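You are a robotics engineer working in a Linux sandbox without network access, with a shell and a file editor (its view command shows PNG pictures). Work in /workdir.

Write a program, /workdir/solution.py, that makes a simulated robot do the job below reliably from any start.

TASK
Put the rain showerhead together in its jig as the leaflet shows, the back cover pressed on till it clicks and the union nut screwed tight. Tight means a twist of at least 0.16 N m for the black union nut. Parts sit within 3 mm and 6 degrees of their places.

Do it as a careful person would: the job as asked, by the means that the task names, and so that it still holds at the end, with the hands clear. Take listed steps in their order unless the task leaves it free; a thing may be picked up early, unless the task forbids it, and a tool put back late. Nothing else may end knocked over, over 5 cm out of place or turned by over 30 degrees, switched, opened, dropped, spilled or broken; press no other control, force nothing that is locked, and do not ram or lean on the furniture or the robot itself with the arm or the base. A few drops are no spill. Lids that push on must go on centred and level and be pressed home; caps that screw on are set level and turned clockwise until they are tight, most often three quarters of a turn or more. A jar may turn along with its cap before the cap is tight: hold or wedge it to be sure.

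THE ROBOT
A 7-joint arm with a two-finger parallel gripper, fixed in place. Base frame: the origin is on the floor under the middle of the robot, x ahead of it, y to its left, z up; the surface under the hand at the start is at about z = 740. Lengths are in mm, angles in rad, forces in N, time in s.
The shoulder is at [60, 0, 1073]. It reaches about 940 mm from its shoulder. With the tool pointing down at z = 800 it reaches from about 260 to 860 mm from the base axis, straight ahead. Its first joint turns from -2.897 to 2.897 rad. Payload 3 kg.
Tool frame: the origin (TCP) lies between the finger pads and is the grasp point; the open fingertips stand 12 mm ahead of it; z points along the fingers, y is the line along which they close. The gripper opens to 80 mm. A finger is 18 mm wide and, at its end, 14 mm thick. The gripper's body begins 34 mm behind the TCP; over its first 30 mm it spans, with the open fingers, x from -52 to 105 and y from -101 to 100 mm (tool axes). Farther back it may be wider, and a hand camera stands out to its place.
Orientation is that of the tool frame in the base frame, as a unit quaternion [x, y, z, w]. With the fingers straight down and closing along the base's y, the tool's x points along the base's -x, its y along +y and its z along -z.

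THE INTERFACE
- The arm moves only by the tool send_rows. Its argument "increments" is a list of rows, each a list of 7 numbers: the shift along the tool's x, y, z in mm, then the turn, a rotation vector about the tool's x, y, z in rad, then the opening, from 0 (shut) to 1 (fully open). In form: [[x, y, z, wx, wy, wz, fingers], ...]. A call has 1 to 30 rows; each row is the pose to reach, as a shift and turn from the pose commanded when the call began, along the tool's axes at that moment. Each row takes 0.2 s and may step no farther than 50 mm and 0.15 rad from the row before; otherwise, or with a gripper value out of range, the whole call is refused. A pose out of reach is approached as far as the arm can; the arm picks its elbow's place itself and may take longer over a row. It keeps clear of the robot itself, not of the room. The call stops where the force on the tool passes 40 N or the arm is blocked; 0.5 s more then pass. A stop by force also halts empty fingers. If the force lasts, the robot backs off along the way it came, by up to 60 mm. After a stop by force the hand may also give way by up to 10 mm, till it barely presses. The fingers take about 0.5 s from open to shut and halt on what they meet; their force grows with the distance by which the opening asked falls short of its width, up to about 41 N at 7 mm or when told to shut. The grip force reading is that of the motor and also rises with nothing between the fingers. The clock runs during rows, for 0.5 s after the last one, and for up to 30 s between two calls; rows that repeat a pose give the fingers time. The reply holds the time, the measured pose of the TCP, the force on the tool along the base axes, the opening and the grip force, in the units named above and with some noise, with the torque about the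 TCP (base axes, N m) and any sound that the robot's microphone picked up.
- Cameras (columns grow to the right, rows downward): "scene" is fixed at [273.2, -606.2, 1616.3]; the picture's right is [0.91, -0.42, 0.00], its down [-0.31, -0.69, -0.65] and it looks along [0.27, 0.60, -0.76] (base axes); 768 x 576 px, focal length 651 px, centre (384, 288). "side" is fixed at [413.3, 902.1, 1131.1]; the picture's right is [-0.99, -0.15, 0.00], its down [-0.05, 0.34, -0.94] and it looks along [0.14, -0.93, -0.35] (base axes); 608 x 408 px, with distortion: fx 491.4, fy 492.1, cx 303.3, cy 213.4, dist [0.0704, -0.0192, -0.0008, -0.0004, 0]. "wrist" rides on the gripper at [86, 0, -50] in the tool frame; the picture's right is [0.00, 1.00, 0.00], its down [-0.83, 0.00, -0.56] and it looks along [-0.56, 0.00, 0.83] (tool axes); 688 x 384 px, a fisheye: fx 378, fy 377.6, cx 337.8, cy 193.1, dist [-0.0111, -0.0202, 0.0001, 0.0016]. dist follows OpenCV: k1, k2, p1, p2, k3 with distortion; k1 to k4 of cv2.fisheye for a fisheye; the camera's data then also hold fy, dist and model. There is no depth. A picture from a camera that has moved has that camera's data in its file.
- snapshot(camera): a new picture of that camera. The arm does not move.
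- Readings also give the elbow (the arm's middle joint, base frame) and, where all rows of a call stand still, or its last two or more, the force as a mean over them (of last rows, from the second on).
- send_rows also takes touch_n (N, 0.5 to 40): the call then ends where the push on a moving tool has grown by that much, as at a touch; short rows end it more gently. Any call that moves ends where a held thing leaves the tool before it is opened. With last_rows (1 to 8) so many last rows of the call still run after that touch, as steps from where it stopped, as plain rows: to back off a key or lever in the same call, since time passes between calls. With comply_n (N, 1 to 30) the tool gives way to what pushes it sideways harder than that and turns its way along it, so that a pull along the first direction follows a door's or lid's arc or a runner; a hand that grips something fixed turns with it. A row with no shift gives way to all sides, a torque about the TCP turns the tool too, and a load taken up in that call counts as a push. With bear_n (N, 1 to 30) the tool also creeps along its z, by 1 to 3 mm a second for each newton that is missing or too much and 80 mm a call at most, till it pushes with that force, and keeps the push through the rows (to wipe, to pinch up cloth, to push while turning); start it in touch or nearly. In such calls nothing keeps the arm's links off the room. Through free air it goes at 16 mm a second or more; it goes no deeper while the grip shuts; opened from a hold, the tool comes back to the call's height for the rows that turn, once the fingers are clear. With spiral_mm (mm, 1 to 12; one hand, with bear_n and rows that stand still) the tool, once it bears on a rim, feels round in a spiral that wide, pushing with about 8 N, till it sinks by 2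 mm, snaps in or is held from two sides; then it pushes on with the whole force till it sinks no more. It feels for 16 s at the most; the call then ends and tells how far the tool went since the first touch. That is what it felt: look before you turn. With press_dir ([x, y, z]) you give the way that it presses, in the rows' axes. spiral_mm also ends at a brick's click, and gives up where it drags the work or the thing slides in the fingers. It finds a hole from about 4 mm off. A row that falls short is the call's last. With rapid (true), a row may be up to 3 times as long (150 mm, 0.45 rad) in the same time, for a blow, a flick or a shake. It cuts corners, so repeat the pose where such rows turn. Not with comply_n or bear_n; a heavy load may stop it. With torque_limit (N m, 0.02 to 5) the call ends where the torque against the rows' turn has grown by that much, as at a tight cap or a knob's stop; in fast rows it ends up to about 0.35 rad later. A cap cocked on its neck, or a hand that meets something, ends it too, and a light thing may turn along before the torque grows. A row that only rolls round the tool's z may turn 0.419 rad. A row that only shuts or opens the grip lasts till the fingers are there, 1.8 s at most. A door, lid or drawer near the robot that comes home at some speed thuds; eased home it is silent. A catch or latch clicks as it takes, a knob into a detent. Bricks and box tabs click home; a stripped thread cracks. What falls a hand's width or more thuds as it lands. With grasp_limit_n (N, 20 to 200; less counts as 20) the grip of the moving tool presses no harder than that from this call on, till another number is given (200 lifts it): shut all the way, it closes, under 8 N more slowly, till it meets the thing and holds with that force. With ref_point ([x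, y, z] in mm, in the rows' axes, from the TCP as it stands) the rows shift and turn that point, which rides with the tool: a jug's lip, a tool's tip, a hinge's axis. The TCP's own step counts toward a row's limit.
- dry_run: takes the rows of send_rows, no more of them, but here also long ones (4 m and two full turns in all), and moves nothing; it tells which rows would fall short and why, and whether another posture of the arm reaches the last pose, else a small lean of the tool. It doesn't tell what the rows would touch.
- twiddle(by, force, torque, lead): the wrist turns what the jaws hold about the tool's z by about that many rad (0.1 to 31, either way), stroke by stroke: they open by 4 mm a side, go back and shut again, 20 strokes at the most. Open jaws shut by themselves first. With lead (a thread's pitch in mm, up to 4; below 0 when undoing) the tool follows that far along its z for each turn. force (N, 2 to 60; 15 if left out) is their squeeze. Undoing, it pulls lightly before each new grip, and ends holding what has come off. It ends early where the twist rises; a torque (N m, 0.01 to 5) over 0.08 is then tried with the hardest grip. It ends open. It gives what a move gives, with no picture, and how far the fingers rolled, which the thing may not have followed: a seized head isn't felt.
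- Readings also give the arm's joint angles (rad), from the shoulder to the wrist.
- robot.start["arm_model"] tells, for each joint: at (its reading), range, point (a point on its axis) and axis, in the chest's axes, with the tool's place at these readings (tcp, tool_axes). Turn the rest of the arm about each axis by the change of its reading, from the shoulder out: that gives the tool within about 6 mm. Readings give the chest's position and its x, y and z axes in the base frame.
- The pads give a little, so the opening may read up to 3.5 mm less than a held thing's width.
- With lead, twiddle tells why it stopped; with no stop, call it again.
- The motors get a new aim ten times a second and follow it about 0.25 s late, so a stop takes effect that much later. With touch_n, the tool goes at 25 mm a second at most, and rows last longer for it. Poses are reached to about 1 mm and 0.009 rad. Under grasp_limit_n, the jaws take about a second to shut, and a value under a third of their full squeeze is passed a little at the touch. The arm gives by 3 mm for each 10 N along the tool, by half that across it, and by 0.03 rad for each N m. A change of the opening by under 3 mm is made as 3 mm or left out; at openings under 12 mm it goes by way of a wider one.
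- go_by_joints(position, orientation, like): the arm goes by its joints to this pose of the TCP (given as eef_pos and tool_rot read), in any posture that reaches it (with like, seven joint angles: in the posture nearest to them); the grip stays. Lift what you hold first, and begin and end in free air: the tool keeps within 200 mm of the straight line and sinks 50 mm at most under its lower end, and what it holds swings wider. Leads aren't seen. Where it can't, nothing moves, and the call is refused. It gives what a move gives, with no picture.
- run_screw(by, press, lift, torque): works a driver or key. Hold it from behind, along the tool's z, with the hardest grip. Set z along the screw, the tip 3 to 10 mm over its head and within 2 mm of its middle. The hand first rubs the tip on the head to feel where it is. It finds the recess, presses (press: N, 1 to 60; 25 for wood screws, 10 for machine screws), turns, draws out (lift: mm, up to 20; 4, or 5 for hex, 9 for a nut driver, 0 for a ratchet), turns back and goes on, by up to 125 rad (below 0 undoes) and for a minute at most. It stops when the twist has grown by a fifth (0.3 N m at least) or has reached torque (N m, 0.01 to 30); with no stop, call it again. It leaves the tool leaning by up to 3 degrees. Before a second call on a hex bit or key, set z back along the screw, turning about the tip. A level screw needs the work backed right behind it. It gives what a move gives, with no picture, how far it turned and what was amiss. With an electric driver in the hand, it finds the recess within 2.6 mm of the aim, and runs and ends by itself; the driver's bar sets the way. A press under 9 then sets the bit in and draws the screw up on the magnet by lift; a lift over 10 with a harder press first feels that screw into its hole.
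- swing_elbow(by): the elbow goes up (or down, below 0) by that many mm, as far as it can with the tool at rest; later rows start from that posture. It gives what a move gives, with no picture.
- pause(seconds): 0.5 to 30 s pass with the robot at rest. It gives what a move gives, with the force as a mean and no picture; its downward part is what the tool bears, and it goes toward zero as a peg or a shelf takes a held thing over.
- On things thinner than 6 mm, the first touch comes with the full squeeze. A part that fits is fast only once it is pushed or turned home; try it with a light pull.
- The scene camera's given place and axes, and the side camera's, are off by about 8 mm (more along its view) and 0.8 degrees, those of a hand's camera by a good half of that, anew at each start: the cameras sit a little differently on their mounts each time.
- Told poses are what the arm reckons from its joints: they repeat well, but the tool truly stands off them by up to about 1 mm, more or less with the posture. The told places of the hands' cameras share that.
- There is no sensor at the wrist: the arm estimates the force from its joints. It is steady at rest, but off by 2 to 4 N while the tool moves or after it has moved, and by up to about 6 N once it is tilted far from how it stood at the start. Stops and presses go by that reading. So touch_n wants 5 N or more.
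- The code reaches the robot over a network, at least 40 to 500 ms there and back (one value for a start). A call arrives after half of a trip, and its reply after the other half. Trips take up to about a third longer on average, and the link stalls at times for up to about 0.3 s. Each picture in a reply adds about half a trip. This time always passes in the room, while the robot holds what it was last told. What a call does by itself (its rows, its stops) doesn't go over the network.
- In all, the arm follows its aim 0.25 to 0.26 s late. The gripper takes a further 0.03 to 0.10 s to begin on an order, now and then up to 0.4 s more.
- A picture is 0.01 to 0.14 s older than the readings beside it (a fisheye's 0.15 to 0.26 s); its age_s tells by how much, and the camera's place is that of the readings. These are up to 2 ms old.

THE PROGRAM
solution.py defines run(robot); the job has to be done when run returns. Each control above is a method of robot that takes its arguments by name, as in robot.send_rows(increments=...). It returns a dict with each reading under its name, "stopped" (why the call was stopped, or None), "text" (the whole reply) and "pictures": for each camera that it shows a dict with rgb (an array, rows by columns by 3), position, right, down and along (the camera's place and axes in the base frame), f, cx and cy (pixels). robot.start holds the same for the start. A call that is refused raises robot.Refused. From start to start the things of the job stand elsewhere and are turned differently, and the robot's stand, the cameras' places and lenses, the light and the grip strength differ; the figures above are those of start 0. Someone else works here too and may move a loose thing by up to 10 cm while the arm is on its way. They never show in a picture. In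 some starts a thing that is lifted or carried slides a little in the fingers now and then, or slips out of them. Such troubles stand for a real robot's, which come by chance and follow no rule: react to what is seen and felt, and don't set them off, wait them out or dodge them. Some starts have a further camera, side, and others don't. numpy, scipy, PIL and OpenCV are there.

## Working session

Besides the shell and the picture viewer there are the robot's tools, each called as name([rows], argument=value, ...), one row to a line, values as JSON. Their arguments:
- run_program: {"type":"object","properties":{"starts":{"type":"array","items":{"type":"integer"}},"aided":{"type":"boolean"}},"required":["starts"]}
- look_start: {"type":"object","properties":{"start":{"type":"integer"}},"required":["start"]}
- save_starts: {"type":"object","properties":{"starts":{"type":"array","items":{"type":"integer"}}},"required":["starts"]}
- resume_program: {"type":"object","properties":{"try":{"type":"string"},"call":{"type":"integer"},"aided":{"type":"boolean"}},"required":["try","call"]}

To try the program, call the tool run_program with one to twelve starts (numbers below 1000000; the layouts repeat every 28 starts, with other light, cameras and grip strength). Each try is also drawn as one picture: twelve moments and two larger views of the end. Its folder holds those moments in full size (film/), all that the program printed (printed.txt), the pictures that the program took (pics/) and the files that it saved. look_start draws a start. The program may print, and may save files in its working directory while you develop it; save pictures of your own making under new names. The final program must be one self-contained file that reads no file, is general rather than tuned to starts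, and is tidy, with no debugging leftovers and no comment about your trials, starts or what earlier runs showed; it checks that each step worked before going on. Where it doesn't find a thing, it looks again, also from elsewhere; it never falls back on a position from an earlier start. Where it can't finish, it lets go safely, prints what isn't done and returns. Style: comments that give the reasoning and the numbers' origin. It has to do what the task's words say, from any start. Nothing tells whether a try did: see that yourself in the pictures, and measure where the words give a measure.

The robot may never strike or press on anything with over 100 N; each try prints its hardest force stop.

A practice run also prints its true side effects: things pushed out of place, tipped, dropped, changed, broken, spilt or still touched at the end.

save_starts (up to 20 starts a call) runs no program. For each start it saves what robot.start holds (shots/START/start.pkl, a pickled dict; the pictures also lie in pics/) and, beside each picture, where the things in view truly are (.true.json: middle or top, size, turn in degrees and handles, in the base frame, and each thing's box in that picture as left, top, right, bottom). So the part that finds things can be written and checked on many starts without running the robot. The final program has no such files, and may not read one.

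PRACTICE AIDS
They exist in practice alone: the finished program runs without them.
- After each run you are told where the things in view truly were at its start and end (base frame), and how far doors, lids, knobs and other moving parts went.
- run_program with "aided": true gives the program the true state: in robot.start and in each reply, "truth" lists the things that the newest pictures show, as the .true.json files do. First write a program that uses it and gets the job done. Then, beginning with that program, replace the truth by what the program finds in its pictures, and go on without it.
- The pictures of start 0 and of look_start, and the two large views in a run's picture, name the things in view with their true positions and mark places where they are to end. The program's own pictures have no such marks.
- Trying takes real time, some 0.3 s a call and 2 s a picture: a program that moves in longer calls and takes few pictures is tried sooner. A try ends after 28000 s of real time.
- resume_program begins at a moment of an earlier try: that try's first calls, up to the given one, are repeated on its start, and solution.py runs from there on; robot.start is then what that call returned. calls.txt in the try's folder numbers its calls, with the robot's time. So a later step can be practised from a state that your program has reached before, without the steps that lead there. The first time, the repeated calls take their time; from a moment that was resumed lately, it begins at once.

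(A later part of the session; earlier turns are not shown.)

```bash
cd /workdir/dev; cat src/a_head.py src/b_shapes.py src/c_vision.py
```

```text
import copy
import itertools
from dataclasses import dataclass

import cv2
import numpy as np
from scipy.optimize import least_squares
from scipy.spatial import ConvexHull
from scipy.spatial.transform import Rotation

rad = np.radians
TABLE = 740.0                       # height of the table, from the task


# ---------------------------------------------------------------- poses (4 x 4, mm)

def pose(at=(0, 0, 0), turn=(0, 0, 0)):
    """Pose from a place and a rotation vector."""
    t = np.eye(4)
    t[:3, :3] = Rotation.from_rotvec(turn).as_matrix()
    t[:3, 3] = at
    return t


def upright(x, y, z, yaw=0.0):
    return pose((x, y, z), (0, 0, yaw))


def raised(t, dz):
    return pose((0, 0, dz)) @ t


def inv(t):
    return np.linalg.inv(t)


def apply(t, points):
    return np.asarray(points, float) @ t[:3, :3].T + t[:3, 3]


def six(t):
    """Place and rotation vector of a pose, in one row."""
    return np.r_[t[:3, 3], Rotation.from_matrix(t[:3, :3]).as_rotvec()]


def nudged(t, d):
    """A pose shifted and turned along its own axes."""
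    return t @ pose(d[:3], d[3:])


def yaw_of(t):
    return np.arctan2(t[1, 0], t[0, 0])


def tilt_of(t):
    return np.arccos(np.clip(t[2, 2], -1, 1))


def wrap(angle, period=2 * np.pi):
    return (angle + period / 2) % period - period / 2


def ramp(value, zero, one):
    """0 at `zero`, 1 at `one`, and straight between."""
    return np.clip((value - zero) / (one - zero), 0, 1)


# ---------------------------------------------------------------- shapes

def block(*levels):
    """Corners of a convex block from levels (z, half length, half width)."""
    return np.array([(i * a, j * b, z) for z, a, b in levels for i in (-1, 1) for j in (-1, 1)], float)


def barrel(*levels):
    """Corners of a convex round body from levels (z, radius)."""
    angles = np.linspace(0, 2 * np.pi, 36, endpoint=False)
    return np.array([(r * np.cos(a), r * np.sin(a), z) for z, r in levels for a in angles])


def disc(x, y, z, radius, shade):
    """Rim of a round mark: rows of point, tangent and shade (1: lighter than round it, -1: darker)."""
    a = np.linspace(0, 2 * np.pi, max(8, int(4 * radius)), endpoint=False)
    one = np.ones_like(a)
    return np.c_[x + radius * np.cos(a), y + radius * np.sin(a), z * one,
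                 -np.sin(a), np.cos(a), 0 * one, shade * one]


def moved(where, mark):
    return np.c_[apply(where, mark[:, :3]), mark[:, 3:6] @ where[:3, :3].T, mark[:, 6]]


def faces_of(corners):
    return np.unique(ConvexHull(corners).equations.round(6), axis=0)


class Shape:
    """Convex solids with flat marks on them, and points along all their edges to look for in a picture.

    Edges under `lowest` are left out; `repeats` are the shifts by which the marks repeat."""

    def __init__(self, solids=(), marks=(), spacing=2.0, lowest=-1.0, repeats=()):
        self.solids, self.marks, self.spacing = list(solids), list(marks), spacing
        self.repeats = [pose(sign * np.array(shift)) for shift in repeats for sign in (-1, 1)]
        self.faces = [faces_of(s) for s in solids]
        rows = [np.c_[m, np.tile([0, 0, 0, 1, 0, 0, 0, -1], (len(m), 1))] for m in marks]
        for corners in solids:
            hull = ConvexHull(corners)
            for i, (triangle, neighbours) in enumerate(zip(hull.simplices, hull.neighbors)):
                for k, j in enumerate(neighbours):
                    one, other = hull.equations[i], hull.equations[j]
                    if j < i or one[:3] @ other[:3] > 0.9999:
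                        continue
                    a, b = corners[np.delete(triangle, k)]
                    length = np.linalg.norm(b - a)
                    n = max(1, round(length / spacing))
                    rows += [[np.r_[a + (b - a) * (m + 0.5) / n, (b - a) / length, 0, one, other]] for m in range(n)]
        rows = np.vstack(rows)
        rows = rows[rows[:, 2] > lowest]
        self.points, self.tangents, self.shades = rows[:, :3], rows[:, 3:6], rows[:, 6]
        self.sides = rows[:, 7:11], rows[:, 11:]

    def narrowed(self, factor):
        """The shape squeezed along its y."""
        return Shape([s * (1, factor, 1) for s in self.solids],
                     [m * (1, factor, 1, 1, factor, 1, 1) for m in self.marks], self.spacing)

    def outline(self, eye):
        """Which points lie on a mark or on a solid's outline, and unhidden, as seen from `eye`."""
        one, other = (side @ np.r_[eye, 1] > 0 for side in self.sides)
        index = np.flatnonzero(one != other)
        for faces in self.faces:
            index = index[~hidden(self.points[index], eye, faces, -0.25)]
        return index


def hidden(points, eye, faces, grow):
    """Whether the lines from the points to the eye pass through a convex solid, grown by `grow` mm."""
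    here = points @ faces[:, :3].T + faces[:, 3] - grow
    change = here - (faces[:, :3] @ eye + faces[:, 3] - grow)
    cross = here / np.where(np.abs(change) < 1e-9, 1e-9, change)
    enter = np.where(change > -1e-9, cross, 0).max(1, initial=0)
    leave = np.where(change > -1e-9, 1, cross).min(1, initial=1)
    return enter < leave


# ---------------------------------------------------------------- pictures

# The wrist camera's told seat in the tool frame; its columns are right, down and along.
CAMERA = np.array([[0, -0.8268, -0.5625, 86], [1, 0, 0, 0], [0, -0.5625, 0.8268, -50], [0, 0, 0, 1]])


def finger(opening, side):
    """What one finger hides: the pad, and the link that slants outward behind it (tool frame)."""
    return np.array([(x, side * (opening / 2 + y), z) for x in (-9.5, 9.5)
                     for y, z in ((-0.5, 12.5), (14, 12.5), (-0.5, -40), (14, -40))]), \
        np.array([(x, side * (opening / 2 + y), z) for x in (-11, 11)
                  for y, z in ((10, -4), (15, -4), (10, -45), (42, -45))])


def paints_of(rgb):
    """How much each pixel looks like each material (0 to 1), with the table as the reference for cast and light."""
    r, g, b = np.log(cv2.GaussianBlur(rgb, (0, 0), 0.7) + 6).transpose(2, 0, 1)
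    green, warm, light = g - (r + b) / 2, r - b, (r + g + b) / 3
    # `green` is 0.2 on the table, 0.7 on the limiter, -0.2 on the washer and 0 on all that is grey.
    plain = (np.abs(green - 0.21) < 0.11) & (np.abs(warm - 0.05) < 0.3)
    if plain.mean() > 0.01:
        warm, light = warm - np.median(warm[plain]), light - np.median(light[plain])
    plain = (plain & (light > -0.9)).astype(np.float32)
    light = light - cv2.blur(light * plain, (91, 91)) / (cv2.blur(plain, (91, 91)) + 0.01)
    untinted, dark = ramp(np.abs(warm), 0.35, 0.2), ramp(light, -0.55, -0.85)
    neutral = untinted * ramp(np.abs(green - 0.01), 0.11, 0.06)
    return {"table": untinted * ramp(green, 0.07, 0.13) * ramp(green, 0.42, 0.32) * (1 - dark),
            "black": np.maximum(neutral * ramp(light, 0.25, 0.05), dark),
            "pale": neutral * ramp(light, -0.4, -0.1),
            "chrome": neutral,
            "blue": ramp(warm, -0.35, -0.6),
            "red": ramp(warm, 0.25, 0.45) * ramp(green, 0.0, -0.08),
            "wood": ramp(warm, 0.2, 0.4) * ramp(np.abs(green - 0.08), 0.2, 0.12),
            "green": ramp(green, 0.36, 0.5)}


class View:
    """A picture with its camera, and the solids that stand in the way."""

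    def __init__(self, picture, mount=np.eye(4), opening=None):
        self.rgb = picture["rgb"].astype(np.float32)
        self.told = np.eye(4)
        self.told[:3, :3] = Rotation.from_matrix(np.c_[picture["right"], picture["down"], picture["along"]]).as_matrix()
        self.told[:3, 3] = picture["position"]
        self.mount = mount              # how the camera truly sits against its told place
        self.focal = np.array([picture["f"], picture.get("fy", picture["f"])])
        self.centre = np.array([picture["cx"], picture["cy"]])
        self.fisheye = picture["dist"] if picture.get("model") == "fisheye" else None
        self.tool = self.told @ inv(CAMERA)
        self.blockers = []
        self.free = np.ones(self.rgb.shape[:2], np.float32)     # 0 where something known fills the picture
        self._slopes = {}
        self.paints = paints_of(self.rgb)
        if opening is not None:
            self.block([s for side in (-1, 1) for s in finger(opening, side)], self.tool)

    @property
    def eye(self):
        return (self.told @ self.mount)[:3, 3]

    def block(self, solids, where):
        """Notes solids whose place is known: they hide edges, and are not taken for anything else."""
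        for corners in solids:
            corners = apply(where, corners)
            self.blockers.append(faces_of(corners))
            # Straight edges bend in a fisheye, so points between the corners are drawn too.
            ends = corners[ConvexHull(corners).simplices]
            points = np.vstack([ends[:, 0] + f * (ends[:, k] - ends[:, 0]) for k in (1, 2) for f in np.linspace(0, 1, 5)])
            hull = cv2.convexHull(np.round(self.project(points)).astype(np.int32))
            cv2.fillConvexPoly(self.free, hull, 0)
            cv2.polylines(self.free, [hull], True, 0, 7)

    def past(self, things):
        """The same view with further (solids, pose) pairs blocked."""
        view = copy.copy(self)
        view.blockers, view.free = list(self.blockers), self.free.copy()
        for solids, where in things:
            view.block(solids, where)
        return view

    def project(self, points):
        q = apply(inv(self.told @ self.mount), points)
        if self.fisheye is None:
            return q[..., :2] / np.maximum(q[..., 2:], 1e-6) * self.focal + self.centre
        radius = np.hypot(q[..., 0], q[..., 1]) + 1e-9
        angle = np.minimum(np.arctan2(radius, q[..., 2]), 1.4)
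        bent = angle * np.polyval([*self.fisheye[::-1], 1], angle ** 2)
        return q[..., :2] * (bent / radius)[..., None] * self.focal + self.centre

    def sees(self, points, border=4):
        uv = self.project(points)
        seen = ((uv > border) & (uv < np.array(self.rgb.shape[1::-1]) - 1 - border)).all(-1)
        for faces in self.blockers:
            seen[seen] = ~hidden(points[seen], self.eye, faces, 0.7)
        return seen

    def slopes(self, blur):
        """Colour gradients (rows, columns, direction, colour) as parts of the local brightness."""
        if blur not in self._slopes:
            soft = cv2.GaussianBlur(self.rgb, (0, 0), blur)
            scale = np.hypot(blur, 1) / 8 / (cv2.GaussianBlur(self.rgb.mean(2), (0, 0), 2 + blur) + 25)
            self._slopes[blur] = np.stack([cv2.Sobel(soft, -1, *d) * scale[..., None] for d in ((1, 0), (0, 1))], 2)
        return self._slopes[blur]


def sample(image, uv):
    """Bilinear values of an image at an array of pixel places; 0 outside it."""
    uv = uv.astype(np.float32)
    return cv2.remap(image, uv[..., 0], uv[..., 1], cv2.INTER_LINEAR)


def strength(slope, shades):
    """How strong an edge is, from the colour slope across it; a mark counts only with the right sign."""
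    grey = slope.mean(-1)
    tint = np.linalg.norm(slope - grey[..., None], axis=-1)
    return np.where(shades == 0, np.hypot(grey, 1.5 * tint), np.maximum(grey * shades, 0))


class Edges:
    """The edge points of a shape that one view shows, and how they move in it with the shape's pose."""

    def __init__(self, view, shape, where):
        index = shape.outline(apply(inv(where), view.eye))
        index = index[view.sees(apply(where, shape.points[index]))]
        self.view, self.where = view, where
        self.points, self.shades = shape.points[index], shape.shades[index]
        # Marks, edges along x and other edges each have an equal say, however few their points.
        self.groups = np.where(self.shades != 0, 0, 1 + (np.abs(shape.tangents[index, 0]) < 0.7))
        self.uv = view.project(apply(where, self.points))
        along = view.project(apply(where, self.points + 0.1 * shape.tangents[index])) - self.uv
        # Marks run anticlockwise seen from above, so that this normal points into them.
        self.normals = along[:, ::-1] * (1, -1) / (np.linalg.norm(along, axis=1, keepdims=True) + 1e-9)

    def motion(self):
        """Pixels per mm and per rad (points, 2, 6) for a nudge of the shape along its own axes."""
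        columns = [self.view.project(apply(nudged(self.where, d), self.points)) for d in np.eye(6) * 1e-4]
        return (np.stack(columns, -1) - self.uv[..., None]) / 1e-4

    def offsets(self, reach):
        """For each point: how far along its normal the best edge nearby lies (pixels), and its strength."""
        steps = np.arange(-2 * reach - 1, 2 * reach + 1.01, 0.5)
        uv = self.uv[:, None] + steps[:, None] * self.normals[:, None]
        slopes = self.view.slopes(0.7)
        slope = sum(sample(np.ascontiguousarray(slopes[:, :, k]), uv) * self.normals[:, k, None, None] for k in (0, 1))
        s = strength(slope, self.shades[:, None])
        before, middle, after = s[:, :-2], s[:, 1:-1], s[:, 2:]
        peaks = middle * ((middle >= before) & (middle > after))
        best = np.arange(len(s)), (peaks * np.exp(-0.5 * (steps[1:-1] / reach) ** 2)).argmax(1)
        fine = 0.25 * (before - after)[best] / np.minimum((before - 2 * middle + after)[best], -1e-6)
        return steps[1:-1][best[1]] + np.clip(fine, -0.25, 0.25), peaks[best]


CLEAR_EDGE = 0.08       # strength of a plain edge; grain and soft shadows stay under a third of it


def search(view, shape, where, spread):
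    """Rough pose: tries many nudges within about two spreads, on ever sharper edges."""
    edges = Edges(view, shape, where)
    if len(edges.uv) < 12:
        return where
    some = slice(None, None, 1 + len(edges.uv) // 300)
    uv, normals, shades, motion = edges.uv[some], edges.normals[some], edges.shades[some], edges.motion()[some]
    random = np.random.default_rng(0)
    best = np.zeros((1, 6))
    for blur, share, count in ((3, 1, 1500), (2, 0.3, 700), (1.2, 0.12, 500), (1.2, 0.05, 300)):
        tries = np.vstack([best, best[np.arange(count) % len(best)] + random.normal(size=(count, 6)) * spread * share])
        places = uv + np.einsum("nij,kj->kni", motion, tries)
        slopes = view.slopes(blur)
        slope = sum(sample(np.ascontiguousarray(slopes[:, :, k]), places) * normals[:, k, None] for k in (0, 1))
        s = strength(slope, shades)
        score = (s / (s + CLEAR_EDGE)).mean(1) - 0.003 * ((tries / spread) ** 2).sum(1)
        best = tries[np.argsort(-score)[:20]]
    return nudged(where, best[0])


def refine(views, shape, where, guess, spread):
    """Least squares on the edge offsets, held near `guess` by `spread`.

    Returns the pose and its support: the share of edge points that the pictures bear out."""
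    support = 0.0
    for reach in (3, 2, 1.5, 1, 1, 1):
        seen = [edges for edges in (Edges(view, shape, where) for view in views) if len(edges.uv) >= 12]
        if not seen:
            return where, 0.0
        rows = np.vstack([np.einsum("ni,nij->nj", edges.normals, edges.motion()) for edges in seen])
        misses, strengths = np.hstack([edges.offsets(reach) for edges in seen])
        weights = ramp(strengths, CLEAR_EDGE / 4, CLEAR_EDGE)
        borne = (np.abs(misses) < 1.2) * ramp(weights, 0, 0.4)
        groups = np.concatenate([edges.groups for edges in seen])
        support = np.mean([borne[groups == g].mean() for g in range(3) if (groups == g).sum() >= 4])
        astray, firmness, step = six(inv(guess) @ where), 1 / np.square(spread), np.zeros(6)
        for _ in range(4):
            w = weights / (1 + ((misses - rows @ step) / (0.5 * reach)) ** 2)
            step = np.linalg.solve(rows.T * w @ rows + np.diag(firmness), rows.T * w @ misses - firmness * astray)
        where = nudged(where, step)
    return where, support


def fit(view, shape, guess, spread, *more_views):
    """Pose of a shape near `guess`; spread: how far off that may be along its own axes, in mm and degrees."""
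    spread = np.r_[spread[:3], rad(spread[3:])] + 1e-4
    views = [view, *more_views]
    best = refine(views, shape, search(view, shape, guess, spread), guess, spread)
    # Where marks repeat, a fit may sit one mark off: step to a neighbour for as long as that fits better.
    while shape.repeats and spread[0] > 2 and best[1] > 0.3:
        shifted = max((refine(views, shape, best[0] @ step, best[0] @ step, spread) for step in shape.repeats),
                      key=lambda f: f[1])
        if shifted[1] < best[1] + 0.02:
            break
        best = shifted
    return best


def spots(view, bands, z, centre, reach, yaws, extent):
    """Places within `reach` of `centre` where the picture, flattened onto height z, shows a pattern of paints.

    bands(x, y) gives (paint, mask) pairs over the pattern's own axes, out to `extent` mm.
    Returns (score, pose on the table) pairs, the best first."""
    cell = 2.0 if extent < 60 else 4.0
    steps = np.arange(-reach - extent, reach + extent, cell)
    x, y = np.meshgrid(centre[0] + steps, centre[1] + steps)
    points = np.dstack([x, y, np.full_like(x, z)])
    uv = view.project(points)
    seen = sample(view.free, uv)
    flat = {paint: sample(view.paints[paint], uv) * seen for paint, _ in bands(x, y)}
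    steps = np.arange(-(extent // cell), extent // cell + 1) * cell
    u, v = np.meshgrid(steps, steps)
    best, best_yaw = np.zeros(x.shape), np.zeros(x.shape)
    for yaw in yaws:
        score = 1.0
        for paint, mask in bands(u * np.cos(yaw) + v * np.sin(yaw), v * np.cos(yaw) - u * np.sin(yaw)):
            hits, looked = (cv2.filter2D(image, -1, np.float32(mask / mask.sum()), borderType=cv2.BORDER_CONSTANT)
                            for image in (flat[paint], seen))
            # A fifth of the thing may be out of sight, and half of the table round it.
            score = score * hits / np.maximum(looked, 0.5 if paint == "table" else 0.8)
        best_yaw[score > best] = yaw
        best = np.maximum(best, score)
    peaks = (best > 0.15) & (best == cv2.dilate(best, np.ones((9, 9))))
    peaks &= np.maximum(np.abs(x - centre[0]), np.abs(y - centre[1])) <= reach
    found = [(best[i], upright(x[i], y[i], TABLE, best_yaw[i])) for i in zip(*np.nonzero(peaks))]
    return sorted(found, key=lambda f: -f[0])
```

```bash
cd /workdir/dev; cat src/d_parts.py src/e_arm.py src/f_plan.py
```

```text
# ---------------------------------------------------------------- the parts
# Sizes are in mm, measured in close-up pictures. A part's frame lies in the middle of its foot,
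# with z up and x along it. The plate's x runs along its pockets.

POCKETS = (-63, -24, 24, 63)
PLATE_FOOT = 10.0                   # the jig's board is this thick


def pocket_dots(y):
    return [disc(14 * i, y + 8 * j, 4, 1.7, 1) for i in range(-5, 6) for j in (-1, 0, 1)]


def strip_dots(pitch, radius):
    return [disc(x, y, 5.8, radius, -1) for x in range(-70, 71, pitch) for y in (-9.5, 9.5)]


PLATE = Shape(marks=[dot for y in POCKETS for dot in pocket_dots(y)], repeats=[(14, 0, 0), (0, 8, 0)])
RIM = 15.5                          # height of the plate's rim over its foot
# The jig's board and frame, then the plate: its centre post and the four sides of its rim.
JIG = [block((-10, 108, 108), (0, 108, 108)), block((0, 100, 100), (7, 100, 100)), block((0, 7, 4), (29, 7, 4)),
       *[apply(upright(0, 0, 0, k * np.pi / 2), block((0, 3, 90), (RIM, 3, 90)) + (87, 0, 0)) for k in range(4)]]
# The leaflet is a sheet of 420 by 300 mm that leans back by 30 degrees; x points away from the reader.
SHEET = apply(pose((0, 0, 3), (0, rad(30), 0)), block((0, 0.5, 210), (300, 0.5, 210)))
LEAFLET = Shape([SHEET], spacing=6)
LEAFLET_STAND = np.vstack([SHEET, block((0, 95, 210)) + (95, 0, 0)])


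@dataclass(eq=False)
class Kind:
    """What a kind of part looks like and how it is taken."""
    shape: Shape
    paint: str
    patch: tuple        # length, width and height of the patch of that paint which it shows from above
    ways: int           # how many turns about its z look alike; round parts are planned in 24
    width: float        # between the fingers
    tips: float         # height of the fingertips over its foot
    soft: bool = False  # it narrows in the grip


STRIP = block((0, 78, 14), (5.8, 78, 14)), block((5.8, 58, 4.6), (14.2, 58, 4.6), (15, 57.2, 3.8))
GREY = Kind(Shape(STRIP, strip_dots(14, 1.45), repeats=[(14, 0, 0)]), "pale", (156, 28, 6), 2, 9.2, 7.8, soft=True)
BLUE = Kind(Shape(STRIP, strip_dots(28, 1.95)), "blue", (156, 28, 6), 2, 9.2, 7.8, soft=True)
SPREADER = Kind(Shape([block((0, 71.2, 12.3), (0.7, 71.9, 13), (9.5, 71.9, 13), (10.2, 71.2, 12.3))],
                      [disc(x, 0, 10.2, 2.3, -1) for x in POCKETS]), "pale", (144, 26, 6), 2, 26, 2.5)
COVER = Kind(Shape([block((0, 89.8, 89.8), (21, 89.8, 89.8), (24, 85.6, 85.6)), barrel((24, 16.2), (52, 16.2))],
                   [disc(0, 0, 51.9, 10.2, -1)], 3), "black", (180, 180, 14), 4, 34, 30)
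LIMITER = Kind(Shape([barrel((0, 8.6), (1.1, 9.7), (11.3, 9.7), (12, 9))], [], 1), "green", (20, 20, 6), 24, 19.5, 5)
WASHER = Kind(Shape([barrel((0, 8.6), (1.1, 9.7), (9.3, 9.7), (10.2, 8.8))], [disc(0, 0, 10.2, 5.8, 0)], 1),
              "red", (20, 20, 5), 24, 19.4, 4, soft=True)
# The ball mirrors what is round it, so only the stem's edges are looked for.
BALL = Kind(Shape([barrel((0, 5), (6, 11), (12, 12.5), (18, 11), (22, 7)), barrel((23.3, 6.8), (30, 6.8)),
                   barrel((30, 9.1), (31, 10), (42.7, 10), (44.2, 9.3))], [disc(0, 0, 44.2, 6.25, -1)], 1, lowest=23),
            "chrome", (21, 21, 32), 24, 19.6, 32)
NUT = Kind(Shape([barrel((0, 20), (1, 21.1), (25.8, 21.1), (28.2, 18.7))], [disc(0, 0, 28.2, 10.7, 0)], 1.5),
           "black", (42, 42, 16), 24, 42, 13)


def jig_spots(view, centre, reach):
    """The black plate in its wooden frame."""
    def bands(x, y):
        r = np.maximum(np.abs(x), np.abs(y))
        return ("black", r < 89), ("wood", (r > 93) & (r < 108)), ("table", (r > 115) & (r < 124))
    return spots(view, bands, TABLE + 17, centre, reach, rad(np.arange(0, 90, 3)), 177)


def leaflet_spots(view, centre, facing):
    """The leaflet's lower margin, with the table in front of it; x points away from the robot."""
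    def bands(x, y):
        return ("pale", (x > 0) & (x < 12) & (np.abs(y) < 210)), ("table", (x > -12) & (x < 0) & (np.abs(y) < 240))
    return spots(view, bands, TABLE, centre, 300, facing + rad(np.arange(-45, 45, 2)), 243)


def part_spots(view, kind, centre, reach):
    """A patch of the part's paint and size with the table all round it."""
    length, width, height = kind.patch

    def bands(x, y):
        r = np.hypot(x, y) - width / 2 if kind.ways > 4 else np.maximum(np.abs(x) - length / 2, np.abs(y) - width / 2)
        return (kind.paint, r < -1), ("table", (r > 7) & (r < 16))
    yaws = [0] if kind.ways > 4 else rad(np.arange(0, 360 / kind.ways, 6))
    return spots(view, bands, TABLE + height, centre, reach, yaws, np.hypot(length, width) / 2 + 23)


def plate_in(view, near):
    """The face plate's pose as one view shows it, or None: first the jig's frame, then the dots in the pockets."""
    for _, jig in jig_spots(view, near, 70)[:1]:
        where, support = max((fit(view, PLATE, jig @ upright(0, 0, PLATE_FOOT, turn), (5, 5, 4, 0.5, 0.5, 1.5))
                              for turn in (0, np.pi / 2)), key=lambda f: f[1])
        if support > 0.8:
            return where
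    return None


def calibrate(views, sightings):
    """The camera's mount and the plate's pose that make all sightings of the plate agree, and the worst miss."""
    corners = block((4, 60, 60))
    first = sightings[0]
    sightings = [s @ upright(0, 0, 0, np.pi * (s[:3, 0] @ first[:3, 0] < 0)) for s in sightings]
    seen = [apply(inv(v.told @ v.mount) @ s, corners) for v, s in zip(views, sightings)]

    def misses(x):
        plate = apply(nudged(first, x[6:]), corners)
        sighted = [apply(v.told @ pose(x[:3], x[3:6]), s) for v, s in zip(views, seen)]
        # The views tell the plate's height only to about 1 mm, so the table's height has a say in it.
        return np.r_[(sighted - plate).ravel(), plate[:, 2].mean() - (TABLE + PLATE_FOOT + 4)]

    result = least_squares(misses, np.zeros(12), x_scale=[1, 1, 1, 0.01, 0.01, 0.01] * 2)
    return pose(result.x[:3], result.x[3:6]), nudged(first, result.x[6:]), np.abs(result.fun).max()


# ---------------------------------------------------------------- the arm

SHOULDER = np.array([60.0, 0.0, 1073.0])
DOWNWARD = np.diag([-1.0, 1.0, -1.0, 1.0])


def hand(at=(0, 0, 0), yaw=0.0, lean=0.0, roll=0.0):
    """Tool pose with the fingers down and the camera looking towards `yaw`.

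    `lean` swings the fingertips forward, the way the camera looks; `roll` swings them sideways."""
    return upright(*at, yaw) @ pose(turn=(0, -lean, 0)) @ pose(turn=(roll, 0, 0)) @ DOWNWARD


def looking_at(point, distance, yaw, lean=0.0):
    """Tool pose that has a point on the wrist camera's axis."""
    return hand(point, yaw, lean) @ pose(-apply(CAMERA, (0, 0, distance)))


def bearing(point):
    return np.arctan2(point[1], point[0])


def swing_and_twist(tool):
    """The rotation vector that takes straight down to the tool's z, and its yaw against its bearing from the base."""
    axis = np.cross((0, 0, -1), tool[:3, 2])
    swing = axis * np.arccos(np.clip(-tool[2, 2], -1, 1)) / (np.linalg.norm(axis) + 1e-12)
    yaw = yaw_of(pose(turn=-swing) @ tool @ DOWNWARD)
    return swing, wrap(yaw - bearing(tool[:2, 3]) - np.mean(TWIST)) + np.mean(TWIST)


TWIST = (-1.75, 3.3)                # the last joint's range in these terms, less 0.33 rad at either end


def spare_reach(tool):
    """How far the wrist is inside the arm's reach: it lies 207 mm behind the TCP and 88 mm beside the forearm's end,
    which comes 719 mm from the shoulder."""
    d = apply(tool, (0, 0, -207)) - SHOULDER
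    span = np.hypot(d[2], np.hypot(d[0], d[1]) - 88)
    return min(719 - span, span - 230)


def between(start, end, step=40.0):
    """Poses from `start` (left out) to `end`, one row apart, on a line that keeps off the robot's own base."""
    (swing, twist), (end_swing, end_twist) = swing_and_twist(start), swing_and_twist(end)
    inner = min(340, np.hypot(*start[:2, 3]), np.hypot(*end[:2, 3]))

    def at(f):
        place = start[:3, 3] + f * (end[:3, 3] - start[:3, 3])
        place[:2] *= max(1, inner / np.hypot(*place[:2]))
        yaw = bearing(place) + twist + f * (end_twist - twist)
        return pose(place, swing + f * (end_swing - swing)) @ hand(yaw=yaw)

    count = max(1, int(np.ceil(np.linalg.norm(end[:3, 3] - start[:3, 3]) / step)))
    while True:
        poses = [at(f) for f in np.linspace(0, 1, count + 1)]
        steps = np.array([six(inv(a) @ b) for a, b in zip(poses, poses[1:])])
        if np.linalg.norm(steps[:, :3], axis=1).max() < 45 and np.linalg.norm(steps[:, 3:], axis=1).max() < 0.13:
            return poses[1:]
        count += 1 + count // 8


class Setback(Exception):
    """A step went wrong in a way that looking again and trying anew may mend."""


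class Arm:
    def __init__(self, robot):
        self.robot = robot
        self.reading = robot.start
        self.opening = min(80.0, robot.start["grip_width"])      # as last asked
        self.heard = ""
        self.mount = np.eye(4)
        self.bias = np.zeros(3)     # the camera's told place and the tool's differ by up to a millimetre

    @property
    def tool(self):
        return pose(self.reading["eef_pos"] + self.bias, Rotation.from_quat(self.reading["tool_rot"]).as_rotvec())

    @property
    def width(self):
        return self.reading["grip_width"]

    def send(self, rows, **options):
        """Runs rows of shift and turn; says whether they ran to their end."""
        rows = [[*map(float, row), self.opening / 80] for row in rows]
        self.reading = self.robot.send_rows(increments=rows, **options)
        self.heard += str(self.reading.get("heard", ""))
        return not self.reading["stopped"] and "out of reach" not in self.reading["text"]

    def follow(self, poses, **options):
        """Goes through poses; says whether it got to the last.

        Rows count from the measured pose, so that small errors never add up. Twenty to a call
        keep the turn within a call under half a revolution."""
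        for first in range(0, len(poses), 20):
            back = inv(self.tool)
            if not self.send([six(back @ p) for p in poses[first:first + 20]], **options):
                return False
        return True

    def move(self, *targets, step=40.0):
        """Goes through free air by way of the given poses."""
        # The arm lags and would cut the corners, so it rests for a row at each.
        poses = [p for a, b in zip((self.tool, *targets), targets) for p in between(a, b, step) + [b]]
        if not self.follow(poses):
            raise Setback(f"the arm did not get through ({self.reading['stopped'] or 'out of reach'})")

    def settle(self, target, within=0.35):
        """The joints stick and slip by most of a millimetre: corrects until the tool stands right sideways."""
        for attempt in range(8):
            miss = six(inv(self.tool) @ target)
            shift = target[:3, 3] - self.tool[:3, 3]
            if np.hypot(*shift[:2]) < within + 0.05 * attempt and abs(shift[2]) < 1 and np.abs(miss[3:]).max() < 0.006:
                return
            # A full correction of a small miss tends to overshoot.
            self.move(target if np.linalg.norm(shift) > 3 else nudged(self.tool, 0.7 * miss))

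    def lower(self, distance, touch=7.0):
        """Feels straight down in rows of 2 mm; says whether it touched."""
        return not self.follow(between(self.tool, raised(self.tool, -distance), 2.0), touch_n=touch)

    def press(self, enough):
        """Pushes straight down, 3 N more at a time, until enough() or the arm's own limit; then lets up.

        Pushing down, the arm also pushes outward with a third of the force, so each step takes that back.
        It gives by about 2 N per mm downward and 4 N per mm sideways."""
        zero, gone = np.array(self.reading["ft_force"]), np.zeros(3)
        while not enough() and gone[2] > -26:
            step = np.r_[(self.reading["ft_force"] - zero)[:2] / 4, -1.5] - 0.4 * upright(0, 0, 0, bearing(self.tool[:2, 3]))[:3, 0]
            gone += step
            if not self.send([np.r_[step @ self.tool[:3, :3], 0, 0, 0]] * 3):
                gone[:] = 0         # after a stop by force the arm has let up by itself
                break
        back = -gone @ self.tool[:3, :3]
        self.send([np.r_[back * f, 0, 0, 0] for f in np.linspace(0.2, 1, 5)])

    def grip(self, opening, **options):
        self.opening = float(np.clip(opening, 0, 80))
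        self.send([np.zeros(6)] * 2, **options)

    def look(self):
        view = View(self.robot.snapshot(camera="wrist")["pictures"]["wrist"], self.mount, self.width)
        self.bias = view.tool[:3, 3] - self.reading["eef_pos"]
        return view


# ---------------------------------------------------------------- room for the hand

def lattice(xs, ys, zs):
    """Points at most 9 mm apart on the faces of a box."""
    axes = [np.linspace(a, b, 1 + int(np.ceil((b - a) / 9))) for a, b in (xs, ys, zs)]
    points = np.stack(np.meshgrid(*axes), -1).reshape(-1, 3)
    return points[((points == points.min(0)) | (points == points.max(0))).any(1)]


# The hand behind the fingers (tool frame): its body, the wrist camera on its bracket, and a box at the rear.
BODY = np.vstack([lattice((-22, 22), (-101, 101), (-34, -34)), lattice((-32, 32), (-101, 101), (-60, -60)),
                  lattice((-32, 32), (-101, 101), (-100, -100)), lattice((76, 112), (-18, 18), (-84, -50)),
                  lattice((32, 76), (-18, 18), (-66, -66)), lattice((-55, -32), (-36, 36), (-84, -48))])


def finger_points(opening):
    y = opening / 2
    one = np.vstack([lattice((-9, 9), (y, y + 14.5), (-12, 12)), lattice((-10, 10), (y + 32, y + 32), (-26, -26))])
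    return np.vstack([one, one * (1, -1, 1)])


class Room:
    """Convex obstacles, given as (solids, pose) pairs."""

    def __init__(self, things):
        solids = [apply(where, corners) for group, where in things for corners in group]
        self.solids = [(faces_of(s), s.min(0) - 30, s.max(0) + 30) for s in solids]

    def clearance(self, points):
        """The least distance of the points from the obstacles, up to 30 mm; below 0 inside one."""
        least = 30.0
        for faces, low, high in self.solids:
            near = points[((points > low) & (points < high)).all(1)]
            if len(near):
                least = min(least, (near @ faces[:, :3].T + faces[:, 3]).max(1).min())
        return least


def grips(kind, alongs):
    """Ways to hold a part, as (cost, tool pose in the part's frame), the plainest first.

    Leaning gains reach. Rolling also takes the hand's long body away from the leaflet, but only a strip's
    rib is thin enough to turn into such a grip. The cover's neck is round, so the hand may turn about it."""
    rolls = (0, 5, -5, 10, -10, 14, -14, 18, -18) if kind in (GREY, BLUE) else (0,)
    turns = (0, 15, -15, 30, -30, 45) if kind is COVER else (0,)
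    leans = (0, 6, -6, 12, -12, 18, -18, 24, -24, 30, -30, -36)
    found = []
    for lean, roll, turn, (rank, along) in itertools.product(leans, rolls, turns, enumerate(alongs)):
        tool = hand((along, 0, 0), rad(turn), rad(lean), rad(roll))
        # The lowest corner of the pads is to be at the height of the tips.
        tool[2, 3] = kind.tips - apply(tool, block((12, 9, kind.width / 2 + 3)))[:, 2].min()
        found.append((abs(lean) / 10 + abs(roll) / 3 + abs(turn) / 60 + 0.3 * rank, tool))
    return sorted(found, key=lambda f: f[0])


def strain(tool):
    """What a pose costs the arm: no end if it is out of reach or the last joint would be at its stop."""
    twist = swing_and_twist(tool)[1]
    if spare_reach(tool) < 6 or not TWIST[0] < twist < TWIST[1]:
        return np.inf
    return ramp(spare_reach(tool), 20, 6) + 0.1 * abs(twist - 0.4)


def crowding(clearance):
    """What it costs to come near something: nothing from 12 mm on, and steeply more under 3 mm."""
    return 2 * ramp(clearance, 12, 3) + 3 * max(0, 3 - clearance)


def alike(kind, where):
    return [where @ upright(0, 0, 0, 2 * np.pi * k / kind.ways) for k in range(kind.ways)]
```

```bash
cd /workdir/dev; cat src/g_job.py
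```

```text
# ---------------------------------------------------------------- the job

@dataclass(eq=False)
class Part:
    name: str
    kind: Kind
    seat: tuple             # x, y, z and yaw of its place in the plate's frame
    aim: float              # it first meets something this far over where it is let go
    slack: float            # if it stops less than this far over that height, it has gone in
    where: np.ndarray = None
    seated: np.ndarray = None       # its measured pose in the plate's frame, once it is in


NECK_TOP = 64.0             # over the plate's foot, with the cover on
PITCH = 2.0                 # of the nut's thread


class Job:
    def __init__(self, robot):
        self.robot, self.arm = robot, Arm(robot)
        self.plate = self.leaflet = None
        self.held = self.grasp = None       # the part in the hand, and the tool's pose in its frame
        # The leaflet's order: grey, blue, blue, grey side by side, the spreader across them, the cover,
        # and then the small parts into and onto its neck.
        self.strips = [Part(f"{'grey' if kind is GREY else 'blue'} strip {n + 1}", kind, (0, y, 4, 0), 6, 3)
                       for n, (kind, y) in enumerate(zip((GREY, BLUE, BLUE, GREY), POCKETS))]
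        self.spreader = Part("spreader", SPREADER, (0, 0, 19, np.pi / 2), 10, 4)
        self.cover = Part("back cover", COVER, (0, 0, 11.5, 0), 5, 2.2)
        self.limiter = Part("flow limiter", LIMITER, (0, 0, 36, 0), 5, 1.3)
        self.washer = Part("strainer washer", WASHER, (0, 0, 48, 0), 4, 1.3)
        self.ball = Part("ball joint", BALL, (0, 0, 58, 0), 7, 2.5)
        self.nut = Part("union nut", NUT, (0, 0, 61, 0), 4, 2.5)
        self.parts = [*self.strips, self.spreader, self.cover, self.limiter, self.washer, self.ball, self.nut]

    # ------------------------------------------------------------ what stands where

    def things(self, *without, jig=True):
        """(solids, pose) of all that is known to stand on the table."""
        found = [(p.kind.shape.solids, p.where if p.seated is None else self.plate @ p.seated)
                 for p in self.parts if p.where is not None and p is not self.held and p not in without]
        if self.leaflet is not None:
            found.append(([LEAFLET_STAND], self.leaflet))
        return found + [(JIG, self.plate)] * (jig and self.plate is not None)

    def seat(self, part):
        return self.plate @ upright(*part.seat)

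    def travel(self, target):
        """Up, across and down, at the least height at which the hand and its load clear everything by 15 mm."""
        start, room = self.arm.tool, Room(self.things())
        points = np.vstack([BODY, finger_points(self.arm.opening)])
        if self.held:
            points = np.vstack([points, apply(inv(self.grasp), np.vstack(
                [*self.held.kind.shape.solids, self.held.kind.shape.points[::4]]))])
        lowest = max(start[2, 3], target[2, 3])
        for z in np.arange(lowest, max(lowest, 1050) + 1, 8):
            over = raised(start, z - start[2, 3]), raised(target, z - target[2, 3])
            swept = (apply(p, points) for p in [over[0], *between(*over, 15)])
            if all(min(room.clearance(s), s[:, 2].min() - TABLE) > 15 for s in swept):
                break
        self.arm.move(*over, target)

    def look_from(self, tool):
        self.travel(tool)
        return self.arm.look()

    # ------------------------------------------------------------ finding things

    def jig_views(self):
        """Pictures in which to look for the jig: from the fixed cameras, then from the hand where it stands."""
        for camera in ("scene", "side"):
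            if camera in self.robot.start["pictures"]:
                yield View(self.robot.snapshot(camera=camera)["pictures"][camera])
        here = self.arm.tool[:3, 3]
        for turn in (0, -60, 60):
            self.arm.move(hand((*here[:2], 1080), bearing(here) + rad(turn)))
            yield self.arm.look()

    def find_plate(self):
        """Finds the face plate, and from six sides how the wrist camera truly sits."""
        self.arm.grip(80)
        for view in self.jig_views():
            for score, jig in jig_spots(view, (250, 0), 700)[:1]:
                if score > 0.3 and self.measure_plate(jig[:3, 3] + (0, 0, 14)):
                    return
        raise Setback("the jig was not found")

    def measure_plate(self, centre):
        views, sightings = [], []
        # Turns show the camera's offset from the tool's axis, leans its height.
        for turn, lean, distance in ((0, -25, 290), (-80, 0, 230), (0, 0, 230), (80, 0, 230), (165, 0, 230), (165, -30, 230)):
            self.arm.move(looking_at(centre, distance, bearing(centre) + rad(turn), rad(lean)))
            view = self.arm.look()
            sighting = plate_in(view, centre)
            if sighting is not None:
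                views.append(view)
                sightings.append(sighting)
                centre = sightings[0][:3, 3]
        if len(views) < 4:
            return False
        mount, plate, miss = calibrate(views, sightings)
        if miss > 2.5:
            return False
        self.arm.mount, self.plate = mount, upright(*plate[:3, 3], yaw_of(plate))
        return True

    def survey(self, height=1070, shift=0):
        """Six overlapping pictures of the table on both sides of the jig."""
        views = []
        self.arm.grip(80)
        for radius, turn, lean in ((640, 0, -5), (640, 32, -5), (420, 45, -15), (420, 0, -15), (420, -45, -15), (640, -32, -5)):
            b = bearing(self.plate[:2, 3]) + rad(turn + shift)
            views.append(self.look_from(hand((radius * np.cos(b), radius * np.sin(b), height), b, rad(lean))))
        return views

    def find_leaflet(self, views):
        behind = 1.3 * self.plate[:2, 3]
        found = [(score, view, where) for view in views for score, where in leaflet_spots(view, behind, bearing(behind))[:1]]
        found.sort(key=lambda f: -f[0])
        fits = [fit(view, LEAFLET, where, (4, 20, 1, 0, 0.5, 1.5), *[v for v in views if v is not view])
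                for score, view, where in found[:3] if score > 0.5]
        if fits:
            self.leaflet = max(fits, key=lambda f: f[1])[0]

    def find(self, part, views, centre=None, reach=400):
        """Looks for a part on the table, where nothing else is known to stand; says whether it is there."""
        kind, found, best = part.kind, [], (0.35, None)
        for view in views:
            view = view.past(self.things(part))
            ahead = apply(view.told, (0, 0, view.eye[2] - TABLE))
            found += [(score, view, where) for score, where in
                      part_spots(view, kind, ahead if centre is None else centre, reach)[:4]]
        for score, view, guess in sorted(found, key=lambda f: -f[0])[:14]:
            if score < best[0]:
                break
            spread = (3, 3, 0.5, 0, 0, 2 * (kind.ways <= 4))
            where, support = fit(view, kind.shape, guess, spread)
            # From afar a grey strip's holes are too small to see, so it is told by not being the spreader.
            if kind is GREY and fit(view, SPREADER.shape, guess, spread)[1] > 0.7:
                continue
            score *= (1 + support) / 2 if kind is GREY else support
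            if score > best[0] and (kind is not SPREADER or support > 0.7):
                best = score, where if support > 0.6 else guess
        if best[1] is not None:
            part.where = upright(*best[1][:2, 3], TABLE, yaw_of(best[1]))
        return best[1] is not None

    def find_all(self):
        """Surveys until every loose part is found. The plainest go first, and are then not taken for others."""
        order = (COVER, BLUE, SPREADER, GREY, NUT, LIMITER, WASHER, BALL)
        for height, shift in ((1070, 0), (1000, 14), (1000, -14)):
            missing = sorted((p for p in self.parts if p.where is None), key=lambda p: order.index(p.kind))
            if missing:
                views = self.survey(height, shift)
                if self.leaflet is None:
                    self.find_leaflet(views)
                for part in missing:
                    self.find(part, views)

    def follow_up(self, part, view):
        """Measures a loose part anew in a close picture, also if it has been moved; says whether it is there."""
        kind = part.kind
        view = view.past(self.things(part))
        where, support = fit(view, kind.shape, part.where, (3, 3, 0.4, 0, 0, 2 * (kind.ways <= 4)))
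        if support < 0.6:
            return self.find(part, [view], part.where[:2, 3], 140)
        part.where = where
        return True

    def measure_head(self, view):
        """The plate lies loose in its jig, so it is measured anew by whatever shows on it."""
        if self.cover.seated is not None:
            shape, offset, others = COVER.shape, self.cover.seated, self.things(*self.parts[:8], jig=False)
        else:
            marks = [m for s in self.strips for m in (
                pocket_dots(s.seat[1]) if s.seated is None else [moved(s.seated, m) for m in s.kind.shape.marks])]
            shape, offset, others = Shape(marks=marks), np.eye(4), self.things(*self.strips, jig=False)
        if self.held:
            others = others + [(self.held.kind.shape.solids, view.tool @ inv(self.grasp))]
        where, support = fit(view.past(others), shape, self.plate @ offset, (0.8, 0.8, 0.1, 0.03, 0.03, 0.4))
        if support > 0.5:
            plate = where @ inv(offset)
            self.plate = upright(*plate[:2, 3], self.plate[2, 3], yaw_of(plate))
        return support > 0.5

    # ------------------------------------------------------------ taking a part

    def room_for(self, part):
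        """A function that tells how much room a tool pose leaves the hand and its fingers, opened for the part."""
        everything, others = Room(self.things()), Room(self.things(part))
        fingers = finger_points(self.opening_for(part))

        def room(tool):
            body = apply(tool, BODY)
            return min(everything.clearance(body), body[:, 2].min() - TABLE, others.clearance(apply(tool, fingers)))
        return room

    def plan(self, part):
        """The cheapest grip that suits both where the part lies and where it goes.

        Returns the part's pose, turned as the grip needs it, and the tool's pose in that frame."""
        kind, room = part.kind, self.room_for(part)
        # The inner strips pass the centre post, so they are held beside their middle.
        alongs = {GREY: (0, -22, 22, -44, 44), BLUE: (-22, 22, -44, 44), SPREADER: (0, -42, 42)}.get(kind, (0,))
        best = np.inf, None, None
        for cost, grasp in grips(kind, alongs):
            if cost >= best[0]:
                break
            cost += self.best_goal(part, grasp)[0]
            for where in alike(kind, part.where):
                tool = where @ grasp
                if cost + strain(tool) < best[0]:
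                    best = min(best, (cost + strain(tool) + crowding(room(tool)), where, grasp), key=lambda b: b[0])
        if best[1] is None:
            raise Setback(f"the {part.name} is out of reach")
        return best[1:]

    def slide_clear(self, part, grasp):
        """Slides a long part that lies too close to something for this grip, under the shut fingertips."""
        arm, room, others = self.arm, self.room_for(part), Room(self.things(part))
        outline = apply(part.where, part.kind.shape.points)
        ways = [pose(apply(part.where @ upright(0, 0, 0, a), (d, 0, 0)) - part.where[:3, 3])
                for d in (12, 24) for a in rad(np.arange(0, 360, 30))]
        way = max(ways, key=lambda w: min(room(w @ part.where @ grasp), others.clearance(apply(w, outline)) + 3, 10))
        top = (*part.where[:2, 3], outline[:, 2].max() + 12)
        tools = [hand(top, yaw_of(part.where) + turn, rad(lean)) for lean in (0, 15, -15, 30, -30) for turn in (np.pi / 2, -np.pi / 2)]
        tool = min(tools, key=lambda t: strain(t) + strain(way @ t) + tilt_of(t @ DOWNWARD)
                   + crowding(min(others.clearance(apply(p, BODY)) for p in (t, way @ t))))
        arm.opening = 0
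        self.travel(raised(tool, 12))
        arm.lower(18)
        tool = raised(arm.tool, -1.5)       # about 4 N
        arm.follow([tool, *between(tool, way @ tool, 3)])
        arm.move(raised(arm.tool, 40))
        part.where = way @ part.where

    def best_goal(self, part, grasp):
        """Of the turns in which the part may sit, the one that suits the arm with this grip: (cost, turn)."""
        room, seat = Room(self.things(part)), self.let_go_at(part)
        options = sorted(((strain(goal @ grasp), goal) for goal in alike(part.kind, seat)), key=lambda o: o[0])[:4]
        cost, goal = min(((cost + crowding(room.clearance(apply(goal @ grasp, BODY))), goal) for cost, goal in options),
                         key=lambda o: o[0])
        return cost, inv(seat) @ goal

    def let_go_at(self, part):
        """The limiter and the washer are let go in the neck's mouth, since the fingers do not fit into it."""
        if part in (self.limiter, self.washer):
            return self.plate @ upright(0, 0, NECK_TOP + 0.7 - part.kind.tips)
        return self.seat(part)

    @staticmethod
    def opening_for(part):
        return part.kind.width + (9 if part.kind.ways == 2 else 13)

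    def take(self, part):
        arm, kind = self.arm, part.kind
        for attempt in range(7):
            if part.where is None:
                self.find_all()
            if part.where is None:
                raise Setback(f"the {part.name} was not found")
            part.where, grasp = self.plan(part)
            arm.opening = self.opening_for(part)
            # One look from well above and one from close by; if it has been moved, the grip is planned anew.
            for height in (95, 35):
                before = part.where
                tool = raised(part.where @ grasp, height)
                if not self.follow_up(part, self.look_from(tool)):
                    wide = looking_at(before[:3, 3], 330, bearing(before[:2, 3]))
                    if not self.find(part, [self.look_from(wide)], before[:2, 3], 200):
                        part.where = None
                    break
                part.where = min(alike(kind, part.where), key=lambda w: np.abs(six(inv(before) @ w)[3:]).max())
                if np.linalg.norm(part.where[:2, 3] - before[:2, 3]) > 8 or abs(yaw_of(inv(before) @ part.where)) > rad(8):
                    break
            else:
                if kind.ways > 2 or attempt > 3 or self.room_for(part)(part.where @ grasp) > 2:
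                    break
                self.slide_clear(part, grasp)
        else:
            raise Setback(f"the {part.name} does not stay in place")
        tool = part.where @ grasp
        arm.settle(raised(tool, 14), 0.6)
        if arm.lower(arm.tool[2, 3] - tool[2, 3]):
            if arm.tool[2, 3] > tool[2, 3] + 2.5:
                arm.move(raised(tool, 35))
                raise Setback(f"the hand met something on the way down to the {part.name}")
            arm.move(raised(arm.tool, 0.8))
        # The rubber washer would squash under a full grip, so it is only pinched.
        arm.grip(kind.width - 3.5 if kind is WASHER else 0)
        grasp = inv(part.where) @ arm.tool
        # The fingers have centred the part between them and turned it square to them.
        self.held, self.grasp = part, squared(grasp, kind)
        self.check_grip(arm.look())

    def check_grip(self, view):
        """Measures how the part sits in the hand."""
        part, width = self.held, self.arm.width
        kind = part.kind
        if abs(width - kind.width) > 5.5:
            raise Setback(f"the {part.name} is not in the hand")
        shape = kind.shape.narrowed((width + 0.25) / kind.width) if kind.soft else kind.shape
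        spread = np.array((0.5, 0.3, 0.3, 0.3, 0.7, 0) if kind.ways > 4 else (1.5, 1.5 if kind is COVER else 0.5, 0.5, 1, 1, 1))
        guess = view.tool @ inv(self.grasp)
        where, support = fit(view, shape, guess, spread)
        if support < 0.6:
            where, support = fit(view, shape, guess, spread + (3, 0, 3, 0, 5, 0))
        if support < 0.45:
            raise Setback(f"the {part.name} does not show where it should in the hand")
        self.grasp = inv(where) @ view.tool

    # ------------------------------------------------------------ putting it in

    def put(self, part):
        arm, kind = self.arm, part.kind
        turn = self.best_goal(part, self.grasp)[1]
        hover = 54 if part is self.nut else 28
        for attempt, offset in enumerate(((0, 0), (0, 0), (0.9, 0), (-0.9, 0), (0, 0.8), (0, -0.8), (1.8, 0), (-1.8, 0))):
            tool = raised(self.let_go_at(part) @ turn @ self.grasp, hover)
            if attempt:
                arm.move(raised(arm.tool, tool[2, 3] - arm.tool[2, 3]))
            else:
                self.travel(tool)
            view = arm.look()
            self.check_grip(view)
            if part is not self.cover:
                self.measure_head(view)
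            tool = self.let_go_at(part) @ turn @ pose((*offset, 0)) @ self.grasp
            if part is self.nut:
                # The stem may lean: the nut's eye goes over its top first, and then takes it along to the middle.
                lean = apply(self.plate @ self.ball.seated, (0, 0, 44)) - self.plate[:3, 3]
                arm.settle(pose((*lean[:2], 19)) @ tool)
                if arm.lower(12):
                    continue
            arm.settle(raised(tool, part.aim + 2.5))
            arm.lower(part.aim + 5)
            if arm.tool[2, 3] - tool[2, 3] < part.slack:
                break
        else:
            raise Setback(f"the {part.name} does not go in")
        if part in self.strips:
            # An opening finger would rub on the plate's rim and lift the plate, so the tips first rise over the rim.
            arm.move(raised(arm.tool, max(0, self.plate[2, 3] + RIM + 12.5 - arm.tool[2, 3])))
        arm.grip(kind.width + (3.5 if part in self.strips else 8))
        part.where, self.held = arm.tool @ inv(self.grasp), None
        arm.move(raised(arm.tool, 8), raised(arm.tool, 60))

    def inspect(self, part):
        """Looks whether the part sits in its place."""
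        seat = min(alike(part.kind, self.seat(part)), key=lambda w: np.abs(six(inv(part.where) @ w)[3:]).max())
        offset = inv(self.plate) @ seat
        yaw = swing_and_twist(self.arm.tool)[1] + bearing(seat[:2, 3])
        inside = part in (self.limiter, self.washer)
        view = self.look_from(looking_at(apply(self.plate, (0, 0, part.seat[2] + 10)), 150 if inside else 190, yaw, rad(-30) * inside))
        self.measure_head(view.past([(part.kind.shape.solids, seat)]))
        where, support = fit(view, part.kind.shape, self.plate @ offset, (1, 1, 0.5, 1, 1, part.kind.ways <= 4))
        part.seated = inv(self.plate) @ where
        if part is not self.ball:
            part.seated = upright(*part.seated[:2, 3], part.seat[2], yaw_of(part.seated))

    @property
    def clicked(self):
        """The cover clicks as it takes, and pops if it springs off again."""
        return self.arm.heard.rfind("snap") > self.arm.heard.rfind("pop")

    def press_cover(self):
        """Presses on the neck with shut fingers until the cover clicks.

        The push has to be central and straight: else one side goes down first, and the cover springs off again."""
        arm = self.arm
        top = apply(self.plate @ self.cover.seated, (0, 0, 54 if self.ball.seated is None else 92))
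        tool = hand(top + (0, 0, 12), bearing(top))
        arm.opening = 0
        self.travel(raised(tool, 12))
        arm.settle(raised(tool, 5), 0.6)
        arm.lower(9)
        arm.press(lambda: self.clicked)
        arm.move(raised(arm.tool, 30))
        if not self.clicked:
            raise Setback("the back cover did not click")

    def tighten_nut(self):
        arm = self.arm
        foot, turned = self.nut.seat[2], 0.0
        for _ in range(9):
            axis = apply(self.plate, (0, 0, foot - PITCH * turned / (2 * np.pi) + 21))
            tool = hand(axis, bearing(axis) + TWIST[1])
            arm.opening = 54
            if turned:
                arm.move(tool)
            else:
                self.travel(raised(tool, 35))
            arm.settle(tool)
            arm.grip(0)
            step = 0.2 if turned < 2 * np.pi * 3 else 0.08
            angles = np.arange(1, int((TWIST[1] - TWIST[0]) / step) + 1) * step
            before = swing_and_twist(arm.tool)[1]
            whole = arm.follow([tool @ pose((0, 0, PITCH * a / (2 * np.pi)), (0, 0, a)) for a in angles], torque_limit=0.35)
            turned += before - swing_and_twist(arm.tool)[1]
            arm.grip(54)
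            if not whole and turned > 2 * np.pi * 3.5:
                break
        arm.move(raised(arm.tool, 70))

    def recover(self):
        arm, part = self.arm, self.held
        if part:
            if abs(arm.width - part.kind.width) < 4.5:
                raise RuntimeError("still held")
            self.held = part.where = None
        arm.move(raised(arm.tool, 50))

    def install(self, part):
        self.take(part)
        self.put(part)
        self.inspect(part)

    def attempt(self, step, *parts):
        for _ in range(3):
            try:
                return step(*parts)
            except Setback as setback:
                print(setback)
                self.recover()
        raise Setback("gave up")

    def run(self):
        if self.plate is None:
            self.find_plate()
            self.find_all()
        self.strips.sort(key=lambda s: -np.hypot(*s.where[:2, 3]))
        for part in [*self.strips, *self.parts[4:]]:
            if part.seated is None:
                self.attempt(self.install, part)
            if self.cover.seated is not None and not self.clicked:
                self.attempt(self.press_cover)
        self.tighten_nut()
        self.inspect(self.nut)


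def squared(grasp, kind):
    """The grip once the fingers have centred the part between them and turned it square to their pads."""
    across = grasp[:3, 1] * (1, 1, 0) if kind.ways > 2 else np.array([0, np.sign(grasp[1, 1]), 0])
    across = across / np.linalg.norm(across)
    tips = apply(grasp, (0, 0, 9))
    grasp = pose(tips, np.cross(grasp[:3, 1], across)) @ pose(-tips) @ grasp
    return pose(-across * (grasp[:3, 3] @ across)) @ grasp


def run(robot):
    Job(robot).run()
```

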